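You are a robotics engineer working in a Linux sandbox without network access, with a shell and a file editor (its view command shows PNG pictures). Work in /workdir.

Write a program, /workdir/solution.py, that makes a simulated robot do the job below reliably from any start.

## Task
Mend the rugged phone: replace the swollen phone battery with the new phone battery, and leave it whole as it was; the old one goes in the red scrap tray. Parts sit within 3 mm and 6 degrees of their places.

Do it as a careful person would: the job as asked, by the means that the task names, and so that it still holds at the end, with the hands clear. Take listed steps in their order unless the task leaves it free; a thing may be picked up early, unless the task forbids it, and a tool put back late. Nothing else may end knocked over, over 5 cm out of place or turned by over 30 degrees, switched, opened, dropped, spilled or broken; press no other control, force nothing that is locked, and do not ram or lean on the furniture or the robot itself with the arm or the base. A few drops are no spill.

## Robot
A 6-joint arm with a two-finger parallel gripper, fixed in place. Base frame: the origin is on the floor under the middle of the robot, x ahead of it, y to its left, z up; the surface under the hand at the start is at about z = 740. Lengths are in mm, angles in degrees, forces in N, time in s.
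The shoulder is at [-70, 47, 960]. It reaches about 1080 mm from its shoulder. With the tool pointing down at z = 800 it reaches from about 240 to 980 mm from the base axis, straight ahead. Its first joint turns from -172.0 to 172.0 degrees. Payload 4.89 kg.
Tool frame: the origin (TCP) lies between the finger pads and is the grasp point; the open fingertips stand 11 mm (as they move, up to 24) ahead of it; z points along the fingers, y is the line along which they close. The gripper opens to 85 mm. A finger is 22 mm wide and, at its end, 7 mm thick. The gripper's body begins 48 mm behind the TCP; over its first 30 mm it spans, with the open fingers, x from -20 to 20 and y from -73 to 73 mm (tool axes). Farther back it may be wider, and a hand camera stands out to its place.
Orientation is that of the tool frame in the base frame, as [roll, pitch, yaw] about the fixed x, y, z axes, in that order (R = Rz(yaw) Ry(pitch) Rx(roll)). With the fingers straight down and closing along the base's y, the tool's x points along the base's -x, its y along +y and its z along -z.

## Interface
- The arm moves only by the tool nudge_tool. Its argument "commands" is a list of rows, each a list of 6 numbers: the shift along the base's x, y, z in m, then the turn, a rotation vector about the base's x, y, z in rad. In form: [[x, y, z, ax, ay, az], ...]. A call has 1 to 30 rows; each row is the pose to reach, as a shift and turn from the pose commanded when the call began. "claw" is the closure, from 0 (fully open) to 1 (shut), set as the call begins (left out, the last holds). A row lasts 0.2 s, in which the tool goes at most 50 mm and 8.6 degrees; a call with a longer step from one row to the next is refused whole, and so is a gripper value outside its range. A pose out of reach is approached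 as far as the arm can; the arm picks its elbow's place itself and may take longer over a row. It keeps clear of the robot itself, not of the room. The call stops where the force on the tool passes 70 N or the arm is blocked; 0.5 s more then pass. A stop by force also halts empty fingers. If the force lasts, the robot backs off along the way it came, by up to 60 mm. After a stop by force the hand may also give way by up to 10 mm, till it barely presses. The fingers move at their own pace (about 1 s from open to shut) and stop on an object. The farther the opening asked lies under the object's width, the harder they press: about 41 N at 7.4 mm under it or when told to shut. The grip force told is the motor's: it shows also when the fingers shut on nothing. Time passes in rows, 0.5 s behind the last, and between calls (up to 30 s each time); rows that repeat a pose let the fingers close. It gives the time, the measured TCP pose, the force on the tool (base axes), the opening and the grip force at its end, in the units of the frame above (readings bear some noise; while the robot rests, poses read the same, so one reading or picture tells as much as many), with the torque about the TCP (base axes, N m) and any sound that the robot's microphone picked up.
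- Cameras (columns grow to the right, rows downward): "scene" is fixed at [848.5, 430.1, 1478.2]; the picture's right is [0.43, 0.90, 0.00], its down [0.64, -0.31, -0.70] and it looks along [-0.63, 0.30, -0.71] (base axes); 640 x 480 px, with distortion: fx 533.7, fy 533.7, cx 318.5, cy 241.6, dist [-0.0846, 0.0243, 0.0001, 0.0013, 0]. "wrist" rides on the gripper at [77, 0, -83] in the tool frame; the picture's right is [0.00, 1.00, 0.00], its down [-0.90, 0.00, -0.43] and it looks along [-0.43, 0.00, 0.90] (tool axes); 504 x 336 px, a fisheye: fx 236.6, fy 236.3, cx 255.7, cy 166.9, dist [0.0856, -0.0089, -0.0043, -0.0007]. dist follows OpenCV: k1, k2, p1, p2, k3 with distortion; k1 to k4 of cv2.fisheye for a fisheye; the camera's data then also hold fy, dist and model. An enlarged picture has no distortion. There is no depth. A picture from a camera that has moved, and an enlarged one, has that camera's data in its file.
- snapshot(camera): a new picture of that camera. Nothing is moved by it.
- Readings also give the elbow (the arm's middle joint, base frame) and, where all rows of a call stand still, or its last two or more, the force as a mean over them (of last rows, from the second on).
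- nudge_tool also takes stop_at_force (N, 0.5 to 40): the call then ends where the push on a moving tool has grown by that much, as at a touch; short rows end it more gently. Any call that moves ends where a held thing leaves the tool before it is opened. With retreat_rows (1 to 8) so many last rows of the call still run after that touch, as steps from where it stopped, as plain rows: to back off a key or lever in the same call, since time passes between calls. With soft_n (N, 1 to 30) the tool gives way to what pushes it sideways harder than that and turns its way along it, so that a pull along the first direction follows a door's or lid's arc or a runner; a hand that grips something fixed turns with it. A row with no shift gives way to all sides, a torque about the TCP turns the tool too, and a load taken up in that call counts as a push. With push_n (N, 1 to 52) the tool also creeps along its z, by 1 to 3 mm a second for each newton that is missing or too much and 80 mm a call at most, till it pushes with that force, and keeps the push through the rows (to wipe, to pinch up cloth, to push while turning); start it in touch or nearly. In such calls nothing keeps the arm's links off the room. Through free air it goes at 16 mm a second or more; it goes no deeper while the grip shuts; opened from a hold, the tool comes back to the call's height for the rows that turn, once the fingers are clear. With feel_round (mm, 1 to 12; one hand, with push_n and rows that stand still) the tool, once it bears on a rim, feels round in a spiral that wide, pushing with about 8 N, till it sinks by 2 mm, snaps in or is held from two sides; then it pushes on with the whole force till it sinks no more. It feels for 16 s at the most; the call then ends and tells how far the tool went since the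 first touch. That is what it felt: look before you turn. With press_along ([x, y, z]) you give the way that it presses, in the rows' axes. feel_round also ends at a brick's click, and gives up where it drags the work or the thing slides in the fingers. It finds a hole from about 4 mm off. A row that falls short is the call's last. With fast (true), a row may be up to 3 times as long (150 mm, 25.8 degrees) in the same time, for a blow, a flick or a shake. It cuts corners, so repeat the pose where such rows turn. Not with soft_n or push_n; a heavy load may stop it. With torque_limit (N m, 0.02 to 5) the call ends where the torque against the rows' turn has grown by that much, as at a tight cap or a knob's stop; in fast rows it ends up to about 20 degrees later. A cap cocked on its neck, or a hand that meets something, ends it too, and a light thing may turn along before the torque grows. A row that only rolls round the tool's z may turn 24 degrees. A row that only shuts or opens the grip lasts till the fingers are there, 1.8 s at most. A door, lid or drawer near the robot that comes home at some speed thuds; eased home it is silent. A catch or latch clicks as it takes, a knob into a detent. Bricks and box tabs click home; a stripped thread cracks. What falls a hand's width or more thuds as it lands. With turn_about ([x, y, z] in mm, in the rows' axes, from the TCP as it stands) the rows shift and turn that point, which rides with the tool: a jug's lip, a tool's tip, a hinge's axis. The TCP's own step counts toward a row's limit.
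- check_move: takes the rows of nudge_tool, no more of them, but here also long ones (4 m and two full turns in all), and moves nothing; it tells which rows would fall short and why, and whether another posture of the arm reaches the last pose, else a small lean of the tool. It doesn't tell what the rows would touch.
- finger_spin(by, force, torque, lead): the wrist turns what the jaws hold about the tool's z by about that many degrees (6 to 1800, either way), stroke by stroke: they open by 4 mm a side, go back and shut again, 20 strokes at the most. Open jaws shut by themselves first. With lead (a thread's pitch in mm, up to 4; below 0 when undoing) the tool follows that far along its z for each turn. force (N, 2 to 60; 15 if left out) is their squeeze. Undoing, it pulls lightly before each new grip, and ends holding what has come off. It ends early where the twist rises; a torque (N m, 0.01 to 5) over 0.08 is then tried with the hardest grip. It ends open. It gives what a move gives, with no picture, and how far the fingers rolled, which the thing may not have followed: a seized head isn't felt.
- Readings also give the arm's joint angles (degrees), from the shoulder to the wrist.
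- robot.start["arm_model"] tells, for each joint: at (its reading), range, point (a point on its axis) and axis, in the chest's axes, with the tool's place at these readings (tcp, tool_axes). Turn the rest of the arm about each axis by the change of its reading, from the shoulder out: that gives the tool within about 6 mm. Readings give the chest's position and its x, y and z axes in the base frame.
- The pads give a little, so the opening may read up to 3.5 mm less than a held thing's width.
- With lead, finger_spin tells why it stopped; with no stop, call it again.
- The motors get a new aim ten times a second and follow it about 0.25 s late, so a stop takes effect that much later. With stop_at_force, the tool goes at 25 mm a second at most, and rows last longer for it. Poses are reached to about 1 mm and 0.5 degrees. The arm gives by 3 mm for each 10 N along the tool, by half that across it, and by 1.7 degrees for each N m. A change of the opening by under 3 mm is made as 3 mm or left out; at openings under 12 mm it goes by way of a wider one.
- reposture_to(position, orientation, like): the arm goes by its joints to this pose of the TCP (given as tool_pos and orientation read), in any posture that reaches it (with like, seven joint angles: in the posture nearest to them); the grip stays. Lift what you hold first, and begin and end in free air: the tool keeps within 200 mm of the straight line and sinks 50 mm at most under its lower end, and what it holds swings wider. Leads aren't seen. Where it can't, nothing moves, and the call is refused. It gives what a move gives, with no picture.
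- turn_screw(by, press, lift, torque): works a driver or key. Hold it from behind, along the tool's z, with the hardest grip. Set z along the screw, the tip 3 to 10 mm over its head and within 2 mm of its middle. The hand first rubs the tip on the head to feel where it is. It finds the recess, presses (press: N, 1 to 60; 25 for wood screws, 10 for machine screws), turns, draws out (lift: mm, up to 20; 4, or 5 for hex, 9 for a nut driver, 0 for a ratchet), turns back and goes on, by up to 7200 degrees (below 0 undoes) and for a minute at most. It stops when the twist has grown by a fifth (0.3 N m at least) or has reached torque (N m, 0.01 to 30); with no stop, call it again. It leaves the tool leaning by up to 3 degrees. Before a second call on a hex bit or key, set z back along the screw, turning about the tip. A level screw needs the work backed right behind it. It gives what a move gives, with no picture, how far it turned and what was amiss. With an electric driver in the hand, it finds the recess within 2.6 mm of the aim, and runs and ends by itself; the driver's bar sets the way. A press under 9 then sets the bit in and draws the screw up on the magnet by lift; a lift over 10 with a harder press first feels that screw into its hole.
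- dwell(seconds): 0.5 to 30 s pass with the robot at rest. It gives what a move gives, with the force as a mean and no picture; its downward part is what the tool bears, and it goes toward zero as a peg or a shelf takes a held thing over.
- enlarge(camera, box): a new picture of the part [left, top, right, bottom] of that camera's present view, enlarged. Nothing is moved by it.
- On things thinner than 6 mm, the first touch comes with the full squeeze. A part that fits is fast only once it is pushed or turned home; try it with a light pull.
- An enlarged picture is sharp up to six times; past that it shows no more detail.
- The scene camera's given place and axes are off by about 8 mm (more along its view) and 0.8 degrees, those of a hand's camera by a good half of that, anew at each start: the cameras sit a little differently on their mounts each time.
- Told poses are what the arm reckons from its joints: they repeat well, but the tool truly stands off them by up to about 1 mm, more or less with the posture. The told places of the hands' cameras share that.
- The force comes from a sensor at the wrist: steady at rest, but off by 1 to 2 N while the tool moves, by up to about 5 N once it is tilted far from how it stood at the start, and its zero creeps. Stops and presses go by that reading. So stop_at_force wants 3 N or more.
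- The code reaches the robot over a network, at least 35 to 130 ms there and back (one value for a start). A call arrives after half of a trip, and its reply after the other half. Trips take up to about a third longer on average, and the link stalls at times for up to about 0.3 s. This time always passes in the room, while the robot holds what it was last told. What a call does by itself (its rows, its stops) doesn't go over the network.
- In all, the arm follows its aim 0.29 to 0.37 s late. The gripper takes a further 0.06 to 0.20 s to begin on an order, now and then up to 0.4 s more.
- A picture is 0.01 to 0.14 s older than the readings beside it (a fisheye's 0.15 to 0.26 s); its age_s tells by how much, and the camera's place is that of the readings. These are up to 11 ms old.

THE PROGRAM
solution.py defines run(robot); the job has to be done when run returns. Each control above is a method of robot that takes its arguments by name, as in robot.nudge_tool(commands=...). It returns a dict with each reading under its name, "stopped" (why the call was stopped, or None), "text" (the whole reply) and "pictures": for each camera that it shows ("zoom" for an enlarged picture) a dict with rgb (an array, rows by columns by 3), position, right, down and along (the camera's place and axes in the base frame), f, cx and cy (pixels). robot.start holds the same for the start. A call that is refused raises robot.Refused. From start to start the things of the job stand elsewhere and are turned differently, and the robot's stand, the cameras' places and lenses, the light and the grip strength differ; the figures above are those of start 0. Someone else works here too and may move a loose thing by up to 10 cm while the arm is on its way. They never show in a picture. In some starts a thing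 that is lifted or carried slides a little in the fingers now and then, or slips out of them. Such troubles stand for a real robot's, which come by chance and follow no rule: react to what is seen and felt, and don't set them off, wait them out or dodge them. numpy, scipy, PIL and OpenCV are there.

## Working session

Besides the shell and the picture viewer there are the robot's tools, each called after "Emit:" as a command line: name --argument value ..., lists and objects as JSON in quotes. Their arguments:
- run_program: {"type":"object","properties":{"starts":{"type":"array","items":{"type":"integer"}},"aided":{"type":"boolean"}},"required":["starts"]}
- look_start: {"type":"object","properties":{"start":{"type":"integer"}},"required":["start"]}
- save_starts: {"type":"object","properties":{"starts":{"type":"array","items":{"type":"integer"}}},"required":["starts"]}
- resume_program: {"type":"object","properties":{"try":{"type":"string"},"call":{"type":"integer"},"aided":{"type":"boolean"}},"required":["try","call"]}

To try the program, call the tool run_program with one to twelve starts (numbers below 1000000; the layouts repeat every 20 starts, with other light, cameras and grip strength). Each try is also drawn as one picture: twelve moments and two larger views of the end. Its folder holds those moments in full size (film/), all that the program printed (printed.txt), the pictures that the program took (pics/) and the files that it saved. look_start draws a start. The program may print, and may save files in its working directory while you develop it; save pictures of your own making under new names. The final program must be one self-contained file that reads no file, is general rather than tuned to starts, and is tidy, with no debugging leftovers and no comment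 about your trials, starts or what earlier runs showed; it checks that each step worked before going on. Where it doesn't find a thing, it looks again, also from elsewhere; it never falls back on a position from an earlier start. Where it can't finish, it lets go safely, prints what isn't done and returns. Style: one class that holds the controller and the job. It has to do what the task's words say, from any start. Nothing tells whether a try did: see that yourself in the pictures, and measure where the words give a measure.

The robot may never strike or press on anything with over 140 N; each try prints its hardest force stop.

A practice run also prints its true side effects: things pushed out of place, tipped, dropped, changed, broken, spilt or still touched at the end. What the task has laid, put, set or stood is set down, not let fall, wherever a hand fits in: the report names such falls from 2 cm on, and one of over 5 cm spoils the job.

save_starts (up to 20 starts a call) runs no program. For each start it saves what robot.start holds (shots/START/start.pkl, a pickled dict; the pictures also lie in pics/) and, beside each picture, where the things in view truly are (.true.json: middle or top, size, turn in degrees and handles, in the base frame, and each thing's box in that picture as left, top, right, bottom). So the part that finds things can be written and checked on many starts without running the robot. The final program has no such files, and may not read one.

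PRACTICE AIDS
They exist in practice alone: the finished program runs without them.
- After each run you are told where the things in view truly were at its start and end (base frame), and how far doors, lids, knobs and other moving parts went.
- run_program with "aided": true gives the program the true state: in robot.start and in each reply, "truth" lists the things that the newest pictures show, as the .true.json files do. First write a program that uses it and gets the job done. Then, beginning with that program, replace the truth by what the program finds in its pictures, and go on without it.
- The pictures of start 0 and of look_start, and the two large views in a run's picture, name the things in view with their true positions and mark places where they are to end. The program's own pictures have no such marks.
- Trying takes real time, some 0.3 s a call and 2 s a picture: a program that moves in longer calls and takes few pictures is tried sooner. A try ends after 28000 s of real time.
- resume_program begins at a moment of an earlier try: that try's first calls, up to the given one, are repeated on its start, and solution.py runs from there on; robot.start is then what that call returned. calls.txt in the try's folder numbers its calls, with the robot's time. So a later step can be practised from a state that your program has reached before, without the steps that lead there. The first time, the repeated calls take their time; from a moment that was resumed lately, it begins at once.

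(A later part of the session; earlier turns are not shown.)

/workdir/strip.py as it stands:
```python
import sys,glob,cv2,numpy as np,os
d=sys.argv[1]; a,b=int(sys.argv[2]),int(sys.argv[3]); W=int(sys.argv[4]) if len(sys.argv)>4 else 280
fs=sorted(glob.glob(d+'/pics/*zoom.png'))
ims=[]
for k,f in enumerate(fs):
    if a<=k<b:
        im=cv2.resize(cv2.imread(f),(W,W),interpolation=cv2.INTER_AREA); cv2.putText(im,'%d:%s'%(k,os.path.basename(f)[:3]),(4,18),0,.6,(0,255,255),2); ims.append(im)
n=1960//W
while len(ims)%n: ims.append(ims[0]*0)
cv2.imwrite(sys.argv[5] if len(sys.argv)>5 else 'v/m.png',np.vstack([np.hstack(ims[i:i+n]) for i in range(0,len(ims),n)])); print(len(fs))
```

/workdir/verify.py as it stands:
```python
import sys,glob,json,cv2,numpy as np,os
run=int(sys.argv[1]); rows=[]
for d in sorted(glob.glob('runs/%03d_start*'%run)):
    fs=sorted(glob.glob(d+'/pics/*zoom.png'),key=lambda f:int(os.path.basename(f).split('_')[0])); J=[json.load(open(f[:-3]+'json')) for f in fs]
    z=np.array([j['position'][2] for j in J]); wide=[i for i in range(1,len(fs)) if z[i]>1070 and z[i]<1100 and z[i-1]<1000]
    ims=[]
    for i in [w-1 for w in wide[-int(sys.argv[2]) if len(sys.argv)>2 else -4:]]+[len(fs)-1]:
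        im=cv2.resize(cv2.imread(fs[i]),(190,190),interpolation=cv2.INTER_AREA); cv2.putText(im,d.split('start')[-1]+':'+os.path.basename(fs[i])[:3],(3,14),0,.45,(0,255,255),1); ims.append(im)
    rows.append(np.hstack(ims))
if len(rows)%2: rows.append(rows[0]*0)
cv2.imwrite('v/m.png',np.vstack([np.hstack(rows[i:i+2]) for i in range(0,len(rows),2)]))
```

View /workdir/v/m.png

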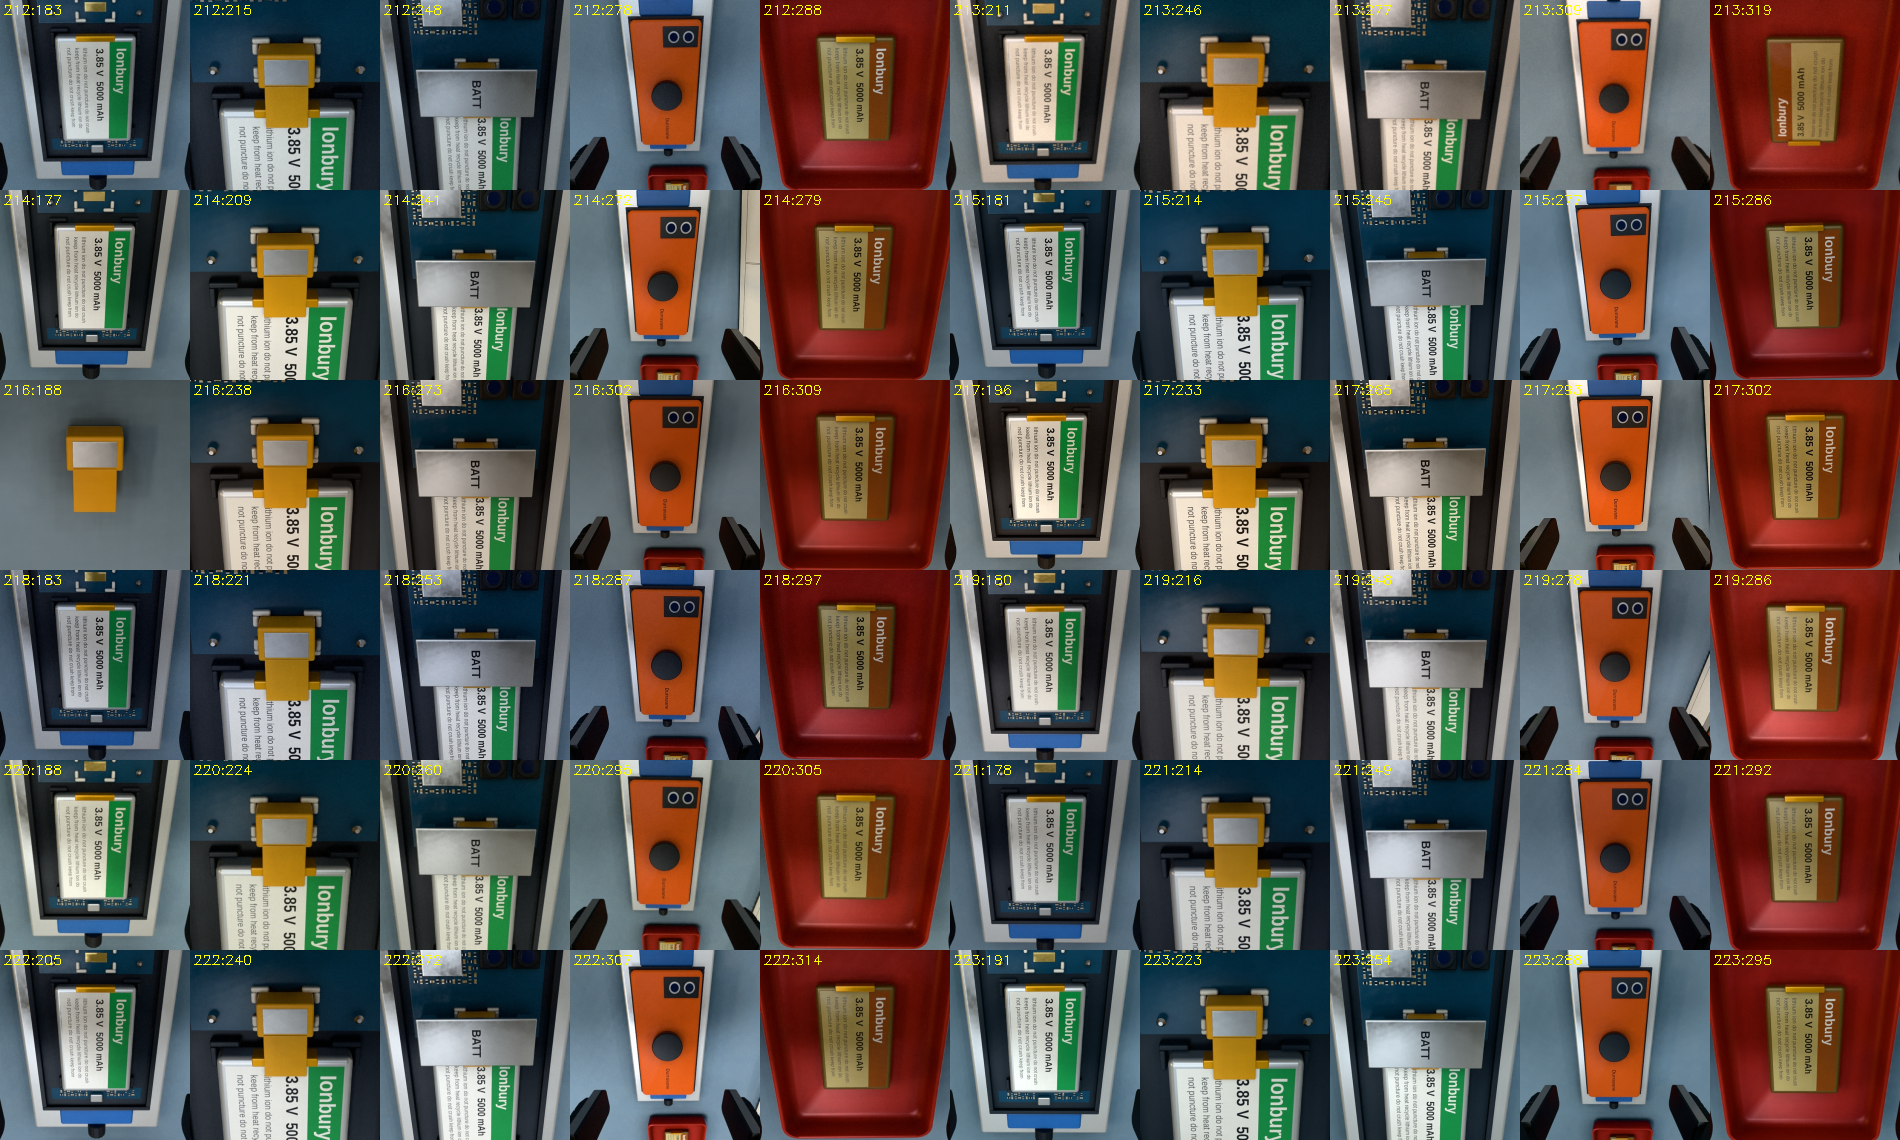

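Emit:
run_program --starts '[224,225,226,227,228,229,230,231,232,233,234,235]'

```text
start 224: the program ran to its end; ended at 348 s after 255 calls; force stops 0; side effects: none; picture: runs/035_start224/film.png
truly, at the start (base frame, mm): new phone battery middle [25.0, 783.0, 744.0], turned -123.0 degrees; phone back cover middle [210.0, 695.0, 776.0], turned 0.0 degrees; red scrap tray top [435.0, 710.0, 744.0], turned 0.0 degrees; scrap tray middle [435.0, 710.0, 751.0], turned 0.0 degrees
truly, at the end (base frame, mm): phone back cover middle [210.0, 695.0, 776.0], turned 0.0 degrees; swollen phone battery middle [436.0, 710.0, 748.0], turned 0.0 degrees; red scrap tray top [435.0, 710.0, 744.0], turned 0.0 degrees; scrap tray middle [435.0, 710.0, 751.0], turned 0.0 degrees; speed controller middle [635.0, 670.0, 744.0], turned 0.0 degrees; flight controller middle [635.0, 760.0, 744.0], turned 0.0 degrees; drone camera middle [635.0, 832.0, 752.0], turned 0.0 degrees; leaflet middle [318.0, 989.0, 873.0], turned 7.0 degrees; motor arm middle [756.0, 720.0, 757.0], turned 178.0 degrees; motor arm middle [756.0, 661.0, 757.0], turned -178.0 degrees; motor arm middle [756.0, 785.0, 757.0], turned -179.0 degrees; motor arm middle [756.0, 845.0, 757.0], turned 179.0 degrees
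Done: find the phone.
Done: take off the back cover.
Done: take off the connector shield.
Done: unplug the battery connector.
Done: put the swollen battery in the scrap tray.
Done: put in the new battery.
Done: plug in the battery connector.
Done: fit the connector shield.
Done: fit the back cover.
Done: see that the swollen battery is still in the tray.

start 225: the program ran to its end; ended at 378 s after 265 calls; force stops 0; side effects: none; picture: runs/035_start225/film.png
truly, at the start (base frame, mm): new phone battery middle [75.0, 488.0, 744.0], turned -52.0 degrees; phone back cover middle [360.0, 545.0, 776.0], turned 0.0 degrees; red scrap tray top [585.0, 560.0, 744.0], turned 0.0 degrees; leaflet middle [275.0, 773.0, 873.0], turned -13.0 degrees
truly, at the end (base frame, mm): phone back cover middle [360.0, 545.0, 776.0], turned 0.0 degrees; swollen phone battery middle [585.0, 560.0, 748.0], turned 0.0 degrees; red scrap tray top [585.0, 560.0, 744.0], turned 0.0 degrees; scrap tray middle [585.0, 560.0, 751.0], turned 0.0 degrees; speed controller middle [785.0, 520.0, 744.0], turned 0.0 degrees; flight controller middle [785.0, 610.0, 744.0], turned 0.0 degrees; drone camera middle [785.0, 683.0, 752.0], turned 0.0 degrees; motor arm middle [906.0, 570.0, 757.0], turned 178.0 degrees; motor arm middle [906.0, 512.0, 757.0], turned -178.0 degrees; motor arm middle [906.0, 635.0, 757.0], turned -179.0 degrees; motor arm middle [906.0, 695.0, 757.0], turned 179.0 degrees; leaflet middle [275.0, 773.0, 873.0], turned -13.0 degrees
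Done: find the phone.
Done: take off the back cover.
Done: take off the connector shield.
Done: unplug the battery connector.
Done: put the swollen battery in the scrap tray.
Done: put in the new battery.
Done: plug in the battery connector.
Done: fit the connector shield.
Done: fit the back cover.
Done: see that the swollen battery is still in the tray.

start 226: the program ran to its end; ended at 350 s after 245 calls; force stops 0; side effects: none; picture: runs/035_start226/film.png
truly, at the start (base frame, mm): new phone battery middle [416.0, 485.0, 744.0], turned -16.0 degrees; phone back cover middle [605.0, 308.0, 776.0], turned -45.0 degrees; red scrap tray top [774.0, 159.0, 744.0], turned -45.0 degrees; scrap tray middle [774.0, 159.0, 751.0], turned -45.0 degrees; leaflet middle [839.0, 517.0, 873.0], turned -42.0 degrees
truly, at the end (base frame, mm): phone back cover middle [605.0, 308.0, 776.0], turned -45.0 degrees; swollen phone battery middle [775.0, 159.0, 748.0], turned -45.0 degrees; red scrap tray top [774.0, 159.0, 744.0], turned -45.0 degrees; scrap tray middle [774.0, 159.0, 751.0], turned -45.0 degrees; speed controller middle [887.0, -11.0, 744.0], turned -45.0 degrees; flight controller middle [951.0, 53.0, 744.0], turned -45.0 degrees; drone camera middle [1002.0, 104.0, 752.0], turned -45.0 degrees; motor arm middle [1008.0, -60.0, 757.0], turned 133.0 degrees; motor arm middle [967.0, -102.0, 757.0], turned 137.0 degrees; motor arm middle [1054.0, -15.0, 757.0], turned 136.0 degrees; motor arm middle [1097.0, 28.0, 757.0], turned 134.0 degrees; leaflet middle [839.0, 517.0, 873.0], turned -42.0 degrees
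Done: find the phone.
Done: take off the back cover.
Done: take off the connector shield.
Done: unplug the battery connector.
Done: put the swollen battery in the scrap tray.
Done: put in the new battery.
Done: plug in the battery connector.
Done: fit the connector shield.
Done: fit the back cover.
Done: see that the swollen battery is still in the tray.

start 227: the program ran to its end; ended at 360 s after 255 calls; force stops 0; side effects: none; picture: runs/035_start227/film.png
truly, at the start (base frame, mm): new phone battery middle [591.0, 89.0, 744.0], turned -72.0 degrees; phone back cover middle [545.0, -210.0, 776.0], turned -90.0 degrees; red scrap tray top [560.0, -435.0, 744.0], turned -90.0 degrees; leaflet middle [786.0, -220.0, 873.0], turned -88.0 degrees
truly, at the end (base frame, mm): phone back cover middle [545.0, -210.0, 776.0], turned -90.0 degrees; swollen phone battery middle [560.0, -435.0, 748.0], turned -90.0 degrees; red scrap tray top [560.0, -435.0, 744.0], turned -90.0 degrees; scrap tray middle [560.0, -435.0, 751.0], turned -90.0 degrees; speed controller middle [520.0, -635.0, 744.0], turned -90.0 degrees; flight controller middle [610.0, -635.0, 744.0], turned -90.0 degrees; drone camera middle [683.0, -635.0, 752.0], turned -90.0 degrees; motor arm middle [571.0, -755.0, 757.0], turned 88.0 degrees; motor arm middle [512.0, -756.0, 757.0], turned 92.0 degrees; leaflet middle [786.0, -220.0, 873.0], turned -88.0 degrees; motor arm middle [635.0, -755.0, 757.0], turned 91.0 degrees; motor arm middle [695.0, -755.0, 757.0], turned 89.0 degrees
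Done: find the phone.
Done: take off the back cover.
Done: take off the connector shield.
Done: unplug the battery connector.
Done: put the swollen battery in the scrap tray.
Done: put in the new battery.
Done: plug in the battery connector.
Done: fit the connector shield.
Done: fit the back cover.
Done: see that the swollen battery is still in the tray.

start 228: the program ran to its end; ended at 391 s after 277 calls; force stops 0; side effects: none; picture: runs/035_start228/film.png
truly, at the start (base frame, mm): new phone battery middle [143.0, 365.0, 744.0], turned 106.0 degrees; phone back cover middle [260.0, 545.0, 776.0], turned 0.0 degrees; red scrap tray top [485.0, 560.0, 744.0], turned 0.0 degrees; speed controller middle [685.0, 520.0, 744.0], turned 0.0 degrees
truly, at the end (base frame, mm): phone back cover middle [260.0, 545.0, 776.0], turned 0.0 degrees; swollen phone battery middle [485.0, 559.0, 748.0], turned 0.0 degrees; red scrap tray top [485.0, 560.0, 744.0], turned 0.0 degrees; scrap tray middle [485.0, 560.0, 751.0], turned 0.0 degrees; speed controller middle [685.0, 520.0, 744.0], turned 0.0 degrees; flight controller middle [685.0, 610.0, 744.0], turned 0.0 degrees; drone camera middle [685.0, 682.0, 752.0], turned 0.0 degrees; motor arm middle [806.0, 570.0, 757.0], turned 178.0 degrees; motor arm middle [806.0, 511.0, 757.0], turned -178.0 degrees; motor arm middle [806.0, 635.0, 757.0], turned -179.0 degrees; motor arm middle [806.0, 695.0, 757.0], turned 179.0 degrees; leaflet middle [243.0, 844.0, 873.0], turned 6.0 degrees
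Done: find the phone.
Done: take off the back cover.
Done: take off the connector shield.
Done: unplug the battery connector.
Done: put the swollen battery in the scrap tray.
Done: put in the new battery.
Done: plug in the battery connector.
Done: fit the connector shield.
Trying again: the fingers didn't close on the back cover.
Done: fit the back cover.
Done: see that the swollen battery is still in the tray.

start 229: the program ran to its end; ended at 354 s after 246 calls; force stops 0; side effects: none; picture: runs/035_start229/film.png
truly, at the start (base frame, mm): new phone battery middle [-15.0, 580.0, 744.0], turned 176.0 degrees; phone back cover middle [210.0, 645.0, 776.0], turned 0.0 degrees; red scrap tray top [435.0, 660.0, 744.0], turned 0.0 degrees
truly, at the end (base frame, mm): phone back cover middle [210.0, 645.0, 776.0], turned 0.0 degrees; swollen phone battery middle [435.0, 660.0, 748.0], turned 0.0 degrees; red scrap tray top [435.0, 660.0, 744.0], turned 0.0 degrees; scrap tray middle [435.0, 660.0, 751.0], turned 0.0 degrees; speed controller middle [635.0, 620.0, 744.0], turned 0.0 degrees; flight controller middle [635.0, 710.0, 744.0], turned 0.0 degrees; drone camera middle [635.0, 782.0, 752.0], turned 0.0 degrees; motor arm middle [756.0, 670.0, 757.0], turned 178.0 degrees; motor arm middle [756.0, 611.0, 757.0], turned -178.0 degrees; motor arm middle [756.0, 735.0, 757.0], turned -179.0 degrees; motor arm middle [756.0, 795.0, 757.0], turned 179.0 degrees; leaflet middle [133.0, 919.0, 873.0], turned -2.0 degrees
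Done: find the phone.
Done: take off the back cover.
Done: take off the connector shield.
Done: unplug the battery connector.
Done: put the swollen battery in the scrap tray.
Done: put in the new battery.
Done: plug in the battery connector.
Done: fit the connector shield.
Done: fit the back cover.
Done: see that the swollen battery is still in the tray.

start 230: the program ran to its end; ended at 454 s after 295 calls; force stops 0; side effects: none; picture: runs/035_start230/film.png
truly, at the start (base frame, mm): new phone battery middle [63.0, 666.0, 744.0], turned 180.0 degrees; phone back cover middle [210.0, 545.0, 776.0], turned 0.0 degrees; red scrap tray top [435.0, 560.0, 744.0], turned 0.0 degrees; speed controller middle [635.0, 520.0, 744.0], turned 0.0 degrees
truly, at the end (base frame, mm): phone back cover middle [210.0, 545.0, 776.0], turned 0.0 degrees; swollen phone battery middle [434.0, 560.0, 748.0], turned 0.0 degrees; red scrap tray top [435.0, 560.0, 744.0], turned 0.0 degrees; scrap tray middle [435.0, 560.0, 751.0], turned 0.0 degrees; speed controller middle [635.0, 520.0, 744.0], turned 0.0 degrees; flight controller middle [635.0, 610.0, 744.0], turned 0.0 degrees; drone camera middle [635.0, 683.0, 752.0], turned 0.0 degrees; leaflet middle [326.0, 811.0, 873.0], turned -2.0 degrees; motor arm middle [756.0, 570.0, 757.0], turned 178.0 degrees; motor arm middle [756.0, 512.0, 757.0], turned -178.0 degrees; motor arm middle [756.0, 635.0, 757.0], turned -179.0 degrees; motor arm middle [756.0, 695.0, 757.0], turned 179.0 degrees
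Done: find the phone.
Done: take off the back cover.
Done: take off the connector shield.
Done: unplug the battery connector.
Done: put the swollen battery in the scrap tray.
Trying again: the new battery slipped out of the fingers.
Done: put in the new battery.
Done: plug in the battery connector.
Done: fit the connector shield.
Done: fit the back cover.
Done: see that the swollen battery is still in the tray.

start 231: the program ran to its end; ended at 373 s after 248 calls; force stops 0; side effects: none; picture: runs/035_start231/film.png
truly, at the start (base frame, mm): new phone battery middle [75.0, 734.0, 744.0], turned -165.0 degrees; phone back cover middle [210.0, 645.0, 776.0], turned 0.0 degrees; red scrap tray top [435.0, 660.0, 744.0], turned 0.0 degrees
truly, at the end (base frame, mm): phone back cover middle [210.0, 645.0, 776.0], turned 0.0 degrees; swollen phone battery middle [434.0, 660.0, 748.0], turned 0.0 degrees; red scrap tray top [435.0, 660.0, 744.0], turned 0.0 degrees; scrap tray middle [435.0, 660.0, 751.0], turned 0.0 degrees; speed controller middle [635.0, 620.0, 744.0], turned 0.0 degrees; flight controller middle [635.0, 710.0, 744.0], turned 0.0 degrees; drone camera middle [635.0, 783.0, 752.0], turned 0.0 degrees; motor arm middle [756.0, 670.0, 757.0], turned 178.0 degrees; motor arm middle [756.0, 612.0, 757.0], turned -178.0 degrees; motor arm middle [756.0, 735.0, 757.0], turned -179.0 degrees; motor arm middle [756.0, 795.0, 757.0], turned 179.0 degrees; leaflet middle [98.0, 915.0, 873.0], turned 8.0 degrees
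Done: find the phone.
Done: take off the back cover.
Done: take off the connector shield.
Done: unplug the battery connector.
Done: put the swollen battery in the scrap tray.
Done: put in the new battery.
Done: plug in the battery connector.
Done: fit the connector shield.
Done: fit the back cover.
Done: see that the swollen battery is still in the tray.

start 232: the program ran to its end; ended at 369 s after 259 calls; force stops 0; side effects: none; picture: runs/035_start232/film.png
truly, at the start (base frame, mm): new phone battery middle [348.0, 719.0, 744.0], turned -20.0 degrees; phone back cover middle [310.0, 595.0, 776.0], turned 0.0 degrees; red scrap tray top [535.0, 610.0, 744.0], turned 0.0 degrees; scrap tray middle [535.0, 610.0, 751.0], turned 0.0 degrees; speed controller middle [735.0, 570.0, 744.0], turned 0.0 degrees
truly, at the end (base frame, mm): phone back cover middle [310.0, 595.0, 776.0], turned 0.0 degrees; swollen phone battery middle [535.0, 610.0, 748.0], turned 0.0 degrees; red scrap tray top [535.0, 610.0, 744.0], turned 0.0 degrees; scrap tray middle [535.0, 610.0, 751.0], turned 0.0 degrees; speed controller middle [735.0, 570.0, 744.0], turned 0.0 degrees; flight controller middle [735.0, 660.0, 744.0], turned 0.0 degrees; drone camera middle [735.0, 733.0, 752.0], turned 0.0 degrees; motor arm middle [856.0, 620.0, 757.0], turned 178.0 degrees; motor arm middle [856.0, 562.0, 757.0], turned -178.0 degrees; motor arm middle [856.0, 685.0, 757.0], turned -179.0 degrees; motor arm middle [856.0, 745.0, 757.0], turned 179.0 degrees; leaflet middle [309.0, 869.0, 873.0], turned 1.0 degrees
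Done: find the phone.
Done: take off the back cover.
Done: take off the connector shield.
Done: unplug the battery connector.
Done: put the swollen battery in the scrap tray.
Done: put in the new battery.
Done: plug in the battery connector.
Done: fit the connector shield.
Done: fit the back cover.
Done: see that the swollen battery is still in the tray.

start 233: the program ran to its end; ended at 406 s after 271 calls; force stops 0; side effects: none; picture: runs/035_start233/film.png
truly, at the start (base frame, mm): new phone battery middle [149.0, 565.0, 744.0], turned 28.0 degrees; phone back cover middle [360.0, 595.0, 776.0], turned 0.0 degrees; red scrap tray top [585.0, 610.0, 744.0], turned 0.0 degrees; scrap tray middle [585.0, 610.0, 751.0], turned 0.0 degrees
truly, at the end (base frame, mm): phone back cover middle [360.0, 595.0, 776.0], turned 0.0 degrees; swollen phone battery middle [585.0, 609.0, 748.0], turned 0.0 degrees; red scrap tray top [585.0, 610.0, 744.0], turned 0.0 degrees; scrap tray middle [585.0, 610.0, 751.0], turned 0.0 degrees; speed controller middle [785.0, 570.0, 744.0], turned 0.0 degrees; flight controller middle [785.0, 660.0, 744.0], turned 0.0 degrees; drone camera middle [785.0, 732.0, 752.0], turned 0.0 degrees; motor arm middle [906.0, 620.0, 757.0], turned 178.0 degrees; motor arm middle [906.0, 561.0, 757.0], turned -178.0 degrees; motor arm middle [906.0, 684.0, 757.0], turned -179.0 degrees; motor arm middle [906.0, 745.0, 757.0], turned 179.0 degrees; leaflet middle [290.0, 869.0, 873.0], turned 15.0 degrees
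Done: find the phone.
Done: take off the back cover.
Done: take off the connector shield.
Done: unplug the battery connector.
Trying again: the swollen battery slipped out of the fingers.
Done: put the swollen battery in the scrap tray.
Done: put in the new battery.
Done: plug in the battery connector.
Done: fit the connector shield.
Done: fit the back cover.
Done: see that the swollen battery is still in the tray.

start 234: the program ran to its end; ended at 359 s after 254 calls; force stops 0; side effects: none; picture: runs/035_start234/film.png
truly, at the start (base frame, mm): new phone battery middle [200.0, 369.0, 744.0], turned 27.0 degrees; phone back cover middle [260.0, 545.0, 776.0], turned 0.0 degrees; red scrap tray top [485.0, 560.0, 744.0], turned 0.0 degrees
truly, at the end (base frame, mm): phone back cover middle [260.0, 545.0, 776.0], turned 0.0 degrees; swollen phone battery middle [485.0, 560.0, 748.0], turned 0.0 degrees; red scrap tray top [485.0, 560.0, 744.0], turned 0.0 degrees; scrap tray middle [485.0, 560.0, 751.0], turned 0.0 degrees; speed controller middle [685.0, 520.0, 744.0], turned 0.0 degrees; flight controller middle [685.0, 610.0, 744.0], turned 0.0 degrees; drone camera middle [685.0, 682.0, 752.0], turned 0.0 degrees; leaflet middle [320.0, 765.0, 873.0], turned 12.0 degrees; motor arm middle [806.0, 570.0, 757.0], turned 178.0 degrees; motor arm middle [806.0, 511.0, 757.0], turned -178.0 degrees; motor arm middle [806.0, 635.0, 757.0], turned -179.0 degrees; motor arm middle [806.0, 695.0, 757.0], turned 179.0 degrees
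Done: find the phone.
Done: take off the back cover.
Done: take off the connector shield.
Done: unplug the battery connector.
Done: put the swollen battery in the scrap tray.
Done: put in the new battery.
Done: plug in the battery connector.
Done: fit the connector shield.
Done: fit the back cover.
Done: see that the swollen battery is still in the tray.

start 235: the program ran to its end; ended at 363 s after 257 calls; force stops 0; side effects: none; picture: runs/035_start235/film.png
truly, at the start (base frame, mm): new phone battery middle [73.0, 646.0, 744.0], turned 74.0 degrees; phone back cover middle [310.0, 645.0, 776.0], turned 0.0 degrees; red scrap tray top [535.0, 660.0, 744.0], turned 0.0 degrees
truly, at the end (base frame, mm): phone back cover middle [310.0, 645.0, 776.0], turned 0.0 degrees; swollen phone battery middle [535.0, 660.0, 748.0], turned 0.0 degrees; red scrap tray top [535.0, 660.0, 744.0], turned 0.0 degrees; scrap tray middle [535.0, 660.0, 751.0], turned 0.0 degrees; speed controller middle [735.0, 620.0, 744.0], turned 0.0 degrees; flight controller middle [735.0, 710.0, 744.0], turned 0.0 degrees; drone camera middle [735.0, 782.0, 752.0], turned 0.0 degrees; motor arm middle [856.0, 670.0, 757.0], turned 178.0 degrees; motor arm middle [856.0, 611.0, 757.0], turned -178.0 degrees; motor arm middle [856.0, 734.0, 757.0], turned -179.0 degrees; motor arm middle [856.0, 795.0, 757.0], turned 179.0 degrees; leaflet middle [209.0, 935.0, 873.0], turned 7.0 degrees
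Done: find the phone.
Done: take off the back cover.
Done: take off the connector shield.
Done: unplug the battery connector.
Done: put the swollen battery in the scrap tray.
Done: put in the new battery.
Done: plug in the battery connector.
Done: fit the connector shield.
Done: fit the back cover.
Done: see that the swollen battery is still in the tray.
```

```bash
cd /workdir && python3 verify.py 35
```

```text
(no output)
```

View /workdir/v/m.png

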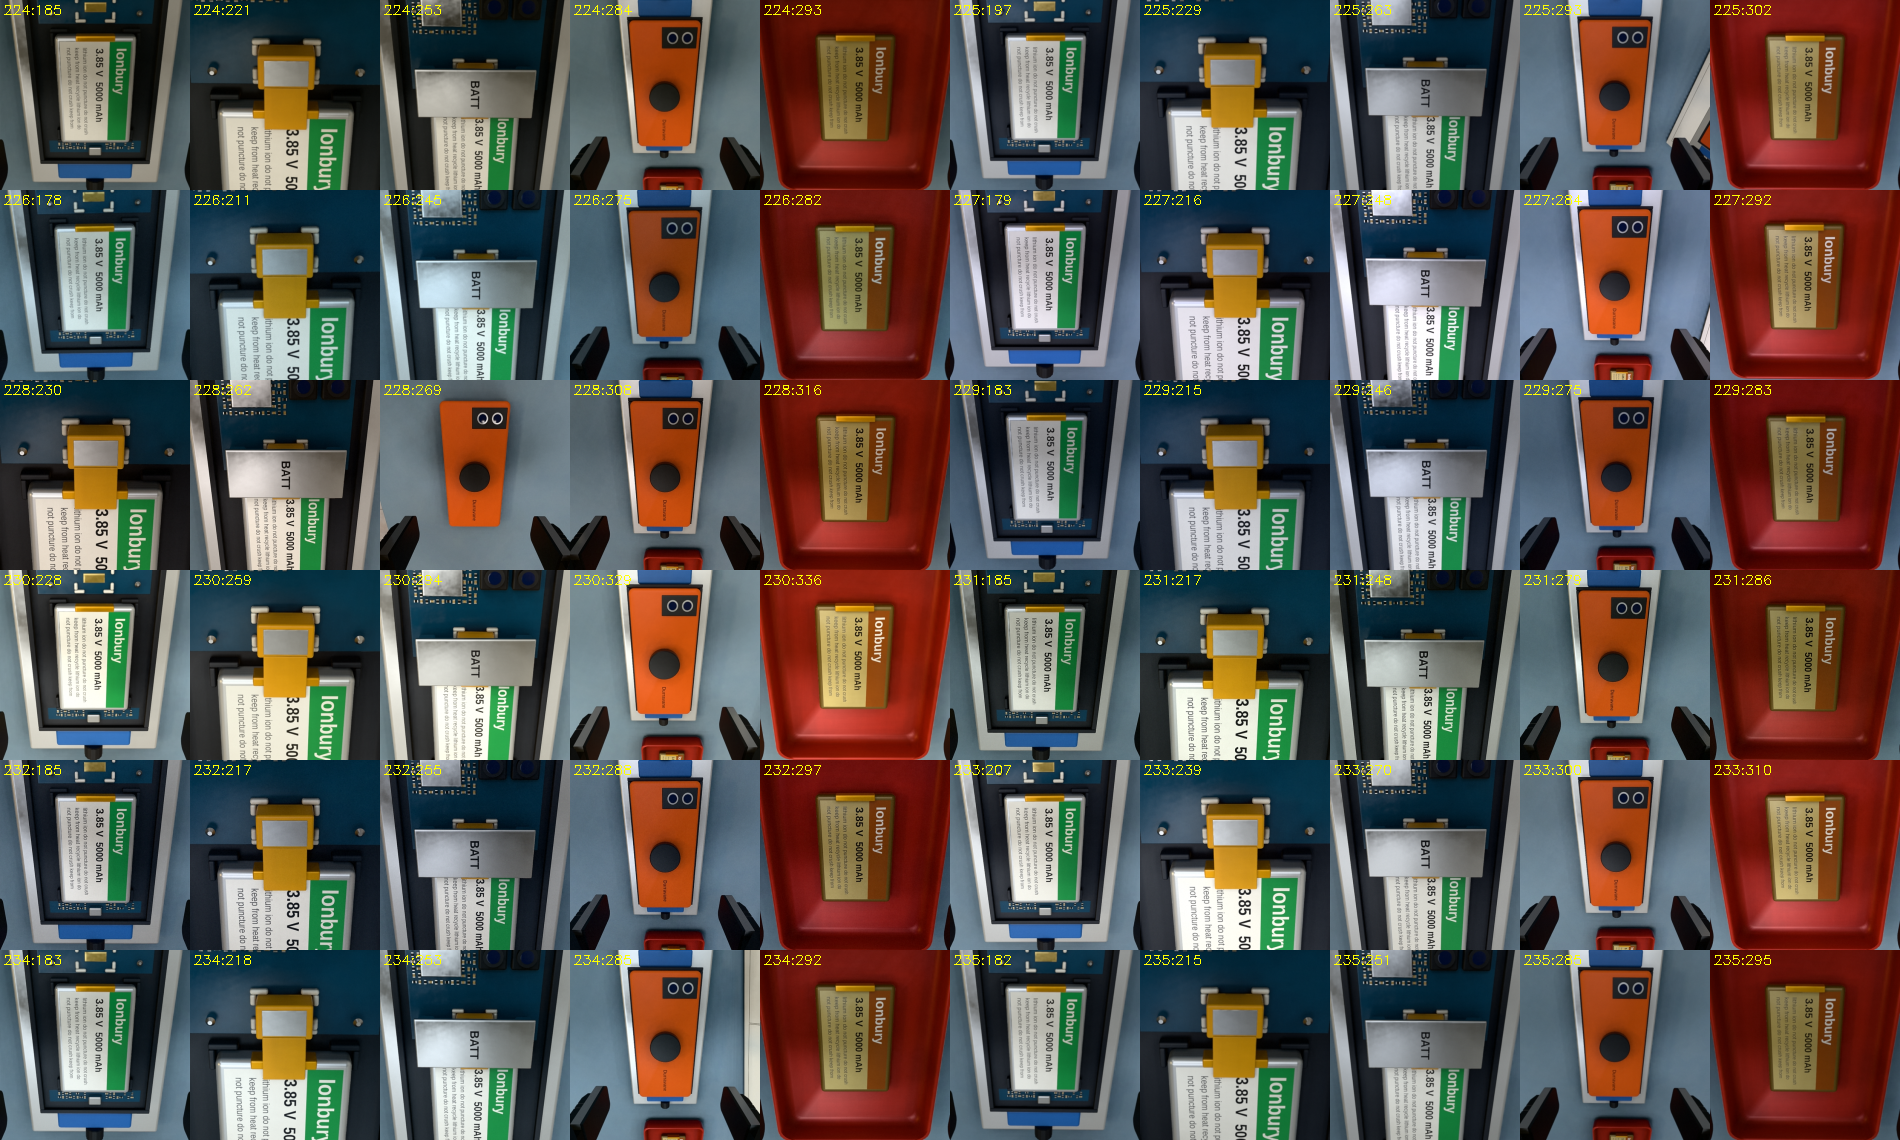

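Emit:
run_program --starts '[50416,61237,72858,83479,94100,105721,216342,327963,438584,549205,650826,761447]'

```text
start 50416: the program ran to its end; ended at 358 s after 247 calls; force stops 0; side effects: none; picture: runs/036_start50416/film.png
truly, at the start (base frame, mm): new phone battery middle [358.0, 658.0, 744.0], turned 12.0 degrees; phone back cover middle [310.0, 545.0, 776.0], turned 0.0 degrees; red scrap tray top [535.0, 560.0, 744.0], turned 0.0 degrees
truly, at the end (base frame, mm): phone back cover middle [310.0, 545.0, 776.0], turned 0.0 degrees; swollen phone battery middle [535.0, 560.0, 748.0], turned 0.0 degrees; red scrap tray top [535.0, 560.0, 744.0], turned 0.0 degrees; scrap tray middle [535.0, 560.0, 751.0], turned 0.0 degrees; speed controller middle [735.0, 520.0, 744.0], turned 0.0 degrees; flight controller middle [735.0, 610.0, 744.0], turned 0.0 degrees; drone camera middle [735.0, 682.0, 752.0], turned 0.0 degrees; leaflet middle [421.0, 837.0, 873.0], turned -5.0 degrees; motor arm middle [856.0, 570.0, 757.0], turned 178.0 degrees; motor arm middle [856.0, 511.0, 757.0], turned -178.0 degrees; motor arm middle [856.0, 634.0, 757.0], turned -179.0 degrees; motor arm middle [856.0, 695.0, 757.0], turned 179.0 degrees
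Done: find the phone.
Done: take off the back cover.
Done: take off the connector shield.
Done: unplug the battery connector.
Done: put the swollen battery in the scrap tray.
Done: put in the new battery.
Done: plug in the battery connector.
Done: fit the connector shield.
Done: fit the back cover.
Done: see that the swollen battery is still in the tray.

start 61237: the program ran to its end; ended at 416 s after 288 calls; force stops 0; side effects: none; picture: runs/036_start61237/film.png
truly, at the start (base frame, mm): new phone battery middle [242.0, 540.0, 744.0], turned 165.0 degrees; phone back cover middle [360.0, 695.0, 776.0], turned 0.0 degrees; red scrap tray top [585.0, 710.0, 744.0], turned 0.0 degrees
truly, at the end (base frame, mm): phone back cover middle [360.0, 695.0, 776.0], turned 0.0 degrees; swollen phone battery middle [586.0, 710.0, 748.0], turned 0.0 degrees; red scrap tray top [585.0, 710.0, 744.0], turned 0.0 degrees; scrap tray middle [585.0, 710.0, 751.0], turned 0.0 degrees; speed controller middle [785.0, 670.0, 744.0], turned 0.0 degrees; flight controller middle [785.0, 760.0, 744.0], turned 0.0 degrees; drone camera middle [785.0, 832.0, 752.0], turned 0.0 degrees; leaflet middle [433.0, 944.0, 873.0], turned 16.0 degrees; motor arm middle [906.0, 720.0, 757.0], turned 178.0 degrees; motor arm middle [906.0, 661.0, 757.0], turned -178.0 degrees; motor arm middle [906.0, 784.0, 757.0], turned -179.0 degrees; motor arm middle [906.0, 845.0, 757.0], turned 179.0 degrees
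Done: find the phone.
Done: take off the back cover.
Done: take off the connector shield.
Done: unplug the battery connector.
Done: put the swollen battery in the scrap tray.
Done: put in the new battery.
Done: plug in the battery connector.
Done: fit the connector shield.
Trying again: the fingers didn't close on the back cover.
Done: fit the back cover.
Done: see that the swollen battery is still in the tray.

start 72858: the program ran to its end; ended at 410 s after 285 calls; force stops 0; side effects: none; picture: runs/036_start72858/film.png
truly, at the start (base frame, mm): new phone battery middle [70.0, 646.0, 744.0], turned -52.0 degrees; phone back cover middle [310.0, 645.0, 776.0], turned 0.0 degrees; red scrap tray top [535.0, 660.0, 744.0], turned 0.0 degrees
truly, at the end (base frame, mm): phone back cover middle [310.0, 645.0, 776.0], turned 0.0 degrees; swollen phone battery middle [535.0, 660.0, 748.0], turned 0.0 degrees; red scrap tray top [535.0, 660.0, 744.0], turned 0.0 degrees; scrap tray middle [535.0, 660.0, 751.0], turned 0.0 degrees; speed controller middle [735.0, 620.0, 744.0], turned 0.0 degrees; flight controller middle [735.0, 710.0, 744.0], turned 0.0 degrees; drone camera middle [735.0, 782.0, 752.0], turned 0.0 degrees; leaflet middle [392.0, 915.0, 873.0], turned -16.0 degrees; motor arm middle [856.0, 670.0, 757.0], turned 178.0 degrees; motor arm middle [856.0, 611.0, 757.0], turned -178.0 degrees; motor arm middle [856.0, 734.0, 757.0], turned -179.0 degrees; motor arm middle [856.0, 795.0, 757.0], turned 179.0 degrees
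Done: find the phone.
Done: take off the back cover.
Done: take off the connector shield.
Done: unplug the battery connector.
Done: put the swollen battery in the scrap tray.
Trying again: the new battery slipped out of the fingers.
Done: put in the new battery.
Done: plug in the battery connector.
Done: fit the connector shield.
Done: fit the back cover.
Done: see that the swollen battery is still in the tray.

start 83479: the program ran to its end; ended at 361 s after 248 calls; force stops 0; side effects: none; picture: runs/036_start83479/film.png
truly, at the start (base frame, mm): new phone battery middle [217.0, 399.0, 744.0], turned 23.0 degrees; phone back cover middle [310.0, 545.0, 776.0], turned 0.0 degrees; red scrap tray top [535.0, 560.0, 744.0], turned 0.0 degrees; scrap tray middle [535.0, 560.0, 751.0], turned 0.0 degrees; speed controller middle [735.0, 520.0, 744.0], turned 0.0 degrees
truly, at the end (base frame, mm): phone back cover middle [310.0, 545.0, 776.0], turned 0.0 degrees; swollen phone battery middle [534.0, 560.0, 748.0], turned 0.0 degrees; red scrap tray top [535.0, 560.0, 744.0], turned 0.0 degrees; scrap tray middle [535.0, 560.0, 751.0], turned 0.0 degrees; speed controller middle [735.0, 520.0, 744.0], turned 0.0 degrees; flight controller middle [735.0, 610.0, 744.0], turned 0.0 degrees; drone camera middle [735.0, 683.0, 752.0], turned 0.0 degrees; motor arm middle [856.0, 570.0, 757.0], turned 178.0 degrees; motor arm middle [856.0, 512.0, 757.0], turned -178.0 degrees; motor arm middle [856.0, 635.0, 757.0], turned -179.0 degrees; motor arm middle [856.0, 695.0, 757.0], turned 179.0 degrees; leaflet middle [275.0, 776.0, 873.0], turned -8.0 degrees
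Done: find the phone.
Done: take off the back cover.
Done: take off the connector shield.
Done: unplug the battery connector.
Done: put the swollen battery in the scrap tray.
Done: put in the new battery.
Done: plug in the battery connector.
Done: fit the connector shield.
Done: fit the back cover.
Done: see that the swollen battery is still in the tray.

start 94100: the program ran to its end; ended at 370 s after 253 calls; force stops 0; side effects: none; picture: runs/036_start94100/film.png
truly, at the start (base frame, mm): new phone battery middle [57.0, 694.0, 744.0], turned 50.0 degrees; phone back cover middle [310.0, 695.0, 776.0], turned 0.0 degrees; red scrap tray top [535.0, 710.0, 744.0], turned 0.0 degrees
truly, at the end (base frame, mm): phone back cover middle [310.0, 695.0, 776.0], turned 0.0 degrees; swollen phone battery middle [535.0, 710.0, 748.0], turned 0.0 degrees; red scrap tray top [535.0, 710.0, 744.0], turned 0.0 degrees; scrap tray middle [535.0, 710.0, 751.0], turned 0.0 degrees; speed controller middle [735.0, 670.0, 744.0], turned 0.0 degrees; flight controller middle [735.0, 760.0, 744.0], turned 0.0 degrees; leaflet middle [441.0, 948.0, 873.0], turned -2.0 degrees; drone camera middle [735.0, 832.0, 752.0], turned 0.0 degrees; motor arm middle [856.0, 720.0, 757.0], turned 178.0 degrees; motor arm middle [856.0, 661.0, 757.0], turned -178.0 degrees; motor arm middle [856.0, 784.0, 757.0], turned -179.0 degrees; motor arm middle [856.0, 845.0, 757.0], turned 179.0 degrees
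Done: find the phone.
Done: take off the back cover.
Done: take off the connector shield.
Done: unplug the battery connector.
Done: put the swollen battery in the scrap tray.
Done: put in the new battery.
Done: plug in the battery connector.
Done: fit the connector shield.
Done: fit the back cover.
Done: see that the swollen battery is still in the tray.

start 105721: the program ran to its end; ended at 384 s after 270 calls; force stops 0; side effects: none; picture: runs/036_start105721/film.png
truly, at the start (base frame, mm): new phone battery middle [132.0, 659.0, 744.0], turned -83.0 degrees; phone back cover middle [310.0, 545.0, 776.0], turned 0.0 degrees; red scrap tray top [535.0, 560.0, 744.0], turned 0.0 degrees
truly, at the end (base frame, mm): phone back cover middle [310.0, 545.0, 776.0], turned 0.0 degrees; swollen phone battery middle [536.0, 560.0, 748.0], turned 0.0 degrees; red scrap tray top [535.0, 560.0, 744.0], turned 0.0 degrees; scrap tray middle [535.0, 560.0, 751.0], turned 0.0 degrees; speed controller middle [735.0, 520.0, 744.0], turned 0.0 degrees; flight controller middle [735.0, 610.0, 744.0], turned 0.0 degrees; drone camera middle [735.0, 682.0, 752.0], turned 0.0 degrees; motor arm middle [856.0, 570.0, 757.0], turned 178.0 degrees; motor arm middle [856.0, 511.0, 757.0], turned -178.0 degrees; motor arm middle [856.0, 634.0, 757.0], turned -179.0 degrees; motor arm middle [856.0, 695.0, 757.0], turned 179.0 degrees; leaflet middle [316.0, 853.0, 873.0], turned -7.0 degrees
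Done: find the phone.
Done: take off the back cover.
Done: take off the connector shield.
Done: unplug the battery connector.
Done: put the swollen battery in the scrap tray.
Trying again: the fingers didn't close on the new battery.
Done: put in the new battery.
Done: plug in the battery connector.
Done: fit the connector shield.
Done: fit the back cover.
Done: see that the swollen battery is still in the tray.

start 216342: the program ran to its end; ended at 580 s after 374 calls; force stops 0; side effects: none; picture: runs/036_start216342/film.png
truly, at the start (base frame, mm): new phone battery middle [266.0, 631.0, 744.0], turned 173.0 degrees; phone back cover middle [260.0, 545.0, 776.0], turned 0.0 degrees; red scrap tray top [485.0, 560.0, 744.0], turned 0.0 degrees; leaflet middle [301.0, 802.0, 873.0], turned -2.0 degrees; scrap tray middle [485.0, 560.0, 751.0], turned 0.0 degrees
truly, at the end (base frame, mm): phone back cover middle [260.0, 545.0, 776.0], turned 0.0 degrees; swollen phone battery middle [485.0, 560.0, 748.0], turned 0.0 degrees; red scrap tray top [485.0, 560.0, 744.0], turned 0.0 degrees; scrap tray middle [485.0, 560.0, 751.0], turned 0.0 degrees; speed controller middle [685.0, 520.0, 744.0], turned 0.0 degrees; flight controller middle [685.0, 610.0, 744.0], turned 0.0 degrees; drone camera middle [685.0, 682.0, 752.0], turned 0.0 degrees; leaflet middle [301.0, 802.0, 873.0], turned -2.0 degrees; motor arm middle [806.0, 570.0, 757.0], turned 178.0 degrees; motor arm middle [806.0, 511.0, 757.0], turned -178.0 degrees; motor arm middle [806.0, 635.0, 757.0], turned -179.0 degrees; motor arm middle [806.0, 695.0, 757.0], turned 179.0 degrees
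Done: find the phone.
Done: take off the back cover.
Done: take off the connector shield.
Done: unplug the battery connector.
Done: put the swollen battery in the scrap tray.
Trying again: the new battery slipped out of the fingers.
Done: put in the new battery.
Done: plug in the battery connector.
Trying again: the connector shield didn't go in.
Done: fit the connector shield.
Done: fit the back cover.
Done: see that the swollen battery is still in the tray.

start 327963: the program ran to its end; ended at 448 s after 292 calls; force stops 0; side effects: none; picture: runs/036_start327963/film.png
truly, at the start (base frame, mm): new phone battery middle [-6.0, 434.0, 744.0], turned -150.0 degrees; phone back cover middle [210.0, 545.0, 776.0], turned 0.0 degrees; red scrap tray top [435.0, 560.0, 744.0], turned 0.0 degrees; scrap tray middle [435.0, 560.0, 751.0], turned 0.0 degrees
truly, at the end (base frame, mm): phone back cover middle [210.0, 545.0, 776.0], turned 0.0 degrees; swollen phone battery middle [435.0, 560.0, 748.0], turned 0.0 degrees; red scrap tray top [435.0, 560.0, 744.0], turned 0.0 degrees; scrap tray middle [435.0, 560.0, 751.0], turned 0.0 degrees; speed controller middle [635.0, 520.0, 744.0], turned 0.0 degrees; flight controller middle [635.0, 610.0, 744.0], turned 0.0 degrees; drone camera middle [635.0, 683.0, 752.0], turned 0.0 degrees; motor arm middle [756.0, 570.0, 757.0], turned 178.0 degrees; motor arm middle [756.0, 512.0, 757.0], turned -178.0 degrees; motor arm middle [756.0, 635.0, 757.0], turned -179.0 degrees; motor arm middle [756.0, 695.0, 757.0], turned 179.0 degrees; leaflet middle [86.0, 789.0, 873.0], turned 16.0 degrees
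Done: find the phone.
Done: take off the back cover.
Done: take off the connector shield.
Done: unplug the battery connector.
Done: put the swollen battery in the scrap tray.
Trying again: the new battery slipped out of the fingers.
Done: put in the new battery.
Done: plug in the battery connector.
Done: fit the connector shield.
Done: fit the back cover.
Done: see that the swollen battery is still in the tray.

start 438584: the program ran to its end; ended at 376 s after 257 calls; force stops 0; side effects: none; picture: runs/036_start438584/film.png
truly, at the start (base frame, mm): new phone battery middle [25.0, 783.0, 744.0], turned -123.0 degrees; phone back cover middle [210.0, 695.0, 776.0], turned 0.0 degrees; red scrap tray top [435.0, 710.0, 744.0], turned 0.0 degrees; scrap tray middle [435.0, 710.0, 751.0], turned 0.0 degrees; speed controller middle [635.0, 670.0, 744.0], turned 0.0 degrees
truly, at the end (base frame, mm): phone back cover middle [210.0, 695.0, 776.0], turned 0.0 degrees; swollen phone battery middle [435.0, 709.0, 748.0], turned 0.0 degrees; red scrap tray top [435.0, 710.0, 744.0], turned 0.0 degrees; scrap tray middle [435.0, 710.0, 751.0], turned 0.0 degrees; speed controller middle [635.0, 670.0, 744.0], turned 0.0 degrees; flight controller middle [635.0, 760.0, 744.0], turned 0.0 degrees; drone camera middle [635.0, 832.0, 752.0], turned 0.0 degrees; leaflet middle [318.0, 989.0, 873.0], turned 7.0 degrees; motor arm middle [756.0, 720.0, 757.0], turned 178.0 degrees; motor arm middle [756.0, 661.0, 757.0], turned -178.0 degrees; motor arm middle [756.0, 785.0, 757.0], turned -179.0 degrees; motor arm middle [756.0, 845.0, 757.0], turned 179.0 degrees
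Done: find the phone.
Done: take off the back cover.
Done: take off the connector shield.
Done: unplug the battery connector.
Done: put the swollen battery in the scrap tray.
Done: put in the new battery.
Done: plug in the battery connector.
Done: fit the connector shield.
Done: fit the back cover.
Done: see that the swollen battery is still in the tray.

start 549205: the program ran to its end; ended at 362 s after 260 calls; force stops 0; side effects: none; picture: runs/036_start549205/film.png
truly, at the start (base frame, mm): new phone battery middle [75.0, 488.0, 744.0], turned -52.0 degrees; phone back cover middle [360.0, 545.0, 776.0], turned 0.0 degrees; red scrap tray top [585.0, 560.0, 744.0], turned 0.0 degrees; scrap tray middle [585.0, 560.0, 751.0], turned 0.0 degrees; speed controller middle [785.0, 520.0, 744.0], turned 0.0 degrees
truly, at the end (base frame, mm): phone back cover middle [360.0, 545.0, 776.0], turned 0.0 degrees; swollen phone battery middle [586.0, 559.0, 748.0], turned 0.0 degrees; red scrap tray top [585.0, 560.0, 744.0], turned 0.0 degrees; scrap tray middle [585.0, 560.0, 751.0], turned 0.0 degrees; speed controller middle [785.0, 520.0, 744.0], turned 0.0 degrees; flight controller middle [785.0, 610.0, 744.0], turned 0.0 degrees; drone camera middle [785.0, 682.0, 752.0], turned 0.0 degrees; motor arm middle [906.0, 570.0, 757.0], turned 178.0 degrees; motor arm middle [906.0, 511.0, 757.0], turned -178.0 degrees; motor arm middle [906.0, 634.0, 757.0], turned -179.0 degrees; motor arm middle [906.0, 695.0, 757.0], turned 179.0 degrees; leaflet middle [275.0, 773.0, 873.0], turned -13.0 degrees
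Done: find the phone.
Done: take off the back cover.
Done: take off the connector shield.
Done: unplug the battery connector.
Done: put the swollen battery in the scrap tray.
Done: put in the new battery.
Done: plug in the battery connector.
Done: fit the connector shield.
Done: fit the back cover.
Done: see that the swollen battery is still in the tray.

start 650826: the program ran to its end; ended at 393 s after 258 calls; force stops 0; side effects: none; picture: runs/036_start650826/film.png
truly, at the start (base frame, mm): new phone battery middle [416.0, 485.0, 744.0], turned -16.0 degrees; phone back cover middle [605.0, 308.0, 776.0], turned -45.0 degrees; red scrap tray top [774.0, 159.0, 744.0], turned -45.0 degrees; scrap tray middle [774.0, 159.0, 751.0], turned -45.0 degrees
truly, at the end (base frame, mm): phone back cover middle [605.0, 308.0, 776.0], turned -45.0 degrees; swollen phone battery middle [774.0, 159.0, 748.0], turned -45.0 degrees; red scrap tray top [774.0, 159.0, 744.0], turned -45.0 degrees; scrap tray middle [774.0, 159.0, 751.0], turned -45.0 degrees; speed controller middle [887.0, -11.0, 744.0], turned -45.0 degrees; flight controller middle [951.0, 53.0, 744.0], turned -45.0 degrees; drone camera middle [1002.0, 104.0, 752.0], turned -45.0 degrees; motor arm middle [1008.0, -60.0, 757.0], turned 133.0 degrees; motor arm middle [967.0, -102.0, 757.0], turned 137.0 degrees; motor arm middle [1054.0, -15.0, 757.0], turned 136.0 degrees; motor arm middle [1097.0, 28.0, 757.0], turned 134.0 degrees; leaflet middle [839.0, 517.0, 873.0], turned -42.0 degrees
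Done: find the phone.
Done: take off the back cover.
Done: take off the connector shield.
Done: unplug the battery connector.
Done: put the swollen battery in the scrap tray.
Done: put in the new battery.
Done: plug in the battery connector.
Done: fit the connector shield.
Done: fit the back cover.
Done: see that the swollen battery is still in the tray.

start 761447: the program ran to its end; ended at 381 s after 275 calls; force stops 0; side effects: none; picture: runs/036_start761447/film.png
truly, at the start (base frame, mm): new phone battery middle [591.0, 89.0, 744.0], turned -72.0 degrees; phone back cover middle [545.0, -210.0, 776.0], turned -90.0 degrees; red scrap tray top [560.0, -435.0, 744.0], turned -90.0 degrees; scrap tray middle [560.0, -435.0, 751.0], turned -90.0 degrees
truly, at the end (base frame, mm): phone back cover middle [545.0, -210.0, 776.0], turned -90.0 degrees; swollen phone battery middle [559.0, -435.0, 748.0], turned -90.0 degrees; red scrap tray top [560.0, -435.0, 744.0], turned -90.0 degrees; scrap tray middle [560.0, -435.0, 751.0], turned -90.0 degrees; speed controller middle [520.0, -635.0, 744.0], turned -90.0 degrees; flight controller middle [610.0, -635.0, 744.0], turned -90.0 degrees; drone camera middle [683.0, -635.0, 752.0], turned -90.0 degrees; motor arm middle [571.0, -755.0, 757.0], turned 88.0 degrees; motor arm middle [512.0, -756.0, 757.0], turned 92.0 degrees; leaflet middle [786.0, -220.0, 873.0], turned -88.0 degrees; motor arm middle [635.0, -755.0, 757.0], turned 91.0 degrees; motor arm middle [695.0, -755.0, 757.0], turned 89.0 degrees
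Done: find the phone.
Done: take off the back cover.
Done: take off the connector shield.
Done: unplug the battery connector.
Done: put the swollen battery in the scrap tray.
Done: put in the new battery.
Done: plug in the battery connector.
Done: fit the connector shield.
Trying again: the fingers didn't close on the back cover.
Done: fit the back cover.
Done: see that the swollen battery is still in the tray.
```

```bash
cd /workdir && python3 verify.py 36; cp v/m.png v/m2.png; ls runs/036_start216342/pics/*zoom.png | wc -l; python3 strip.py runs/036_start216342 44 65 280 v/m3.png
```

```text
73
73
```

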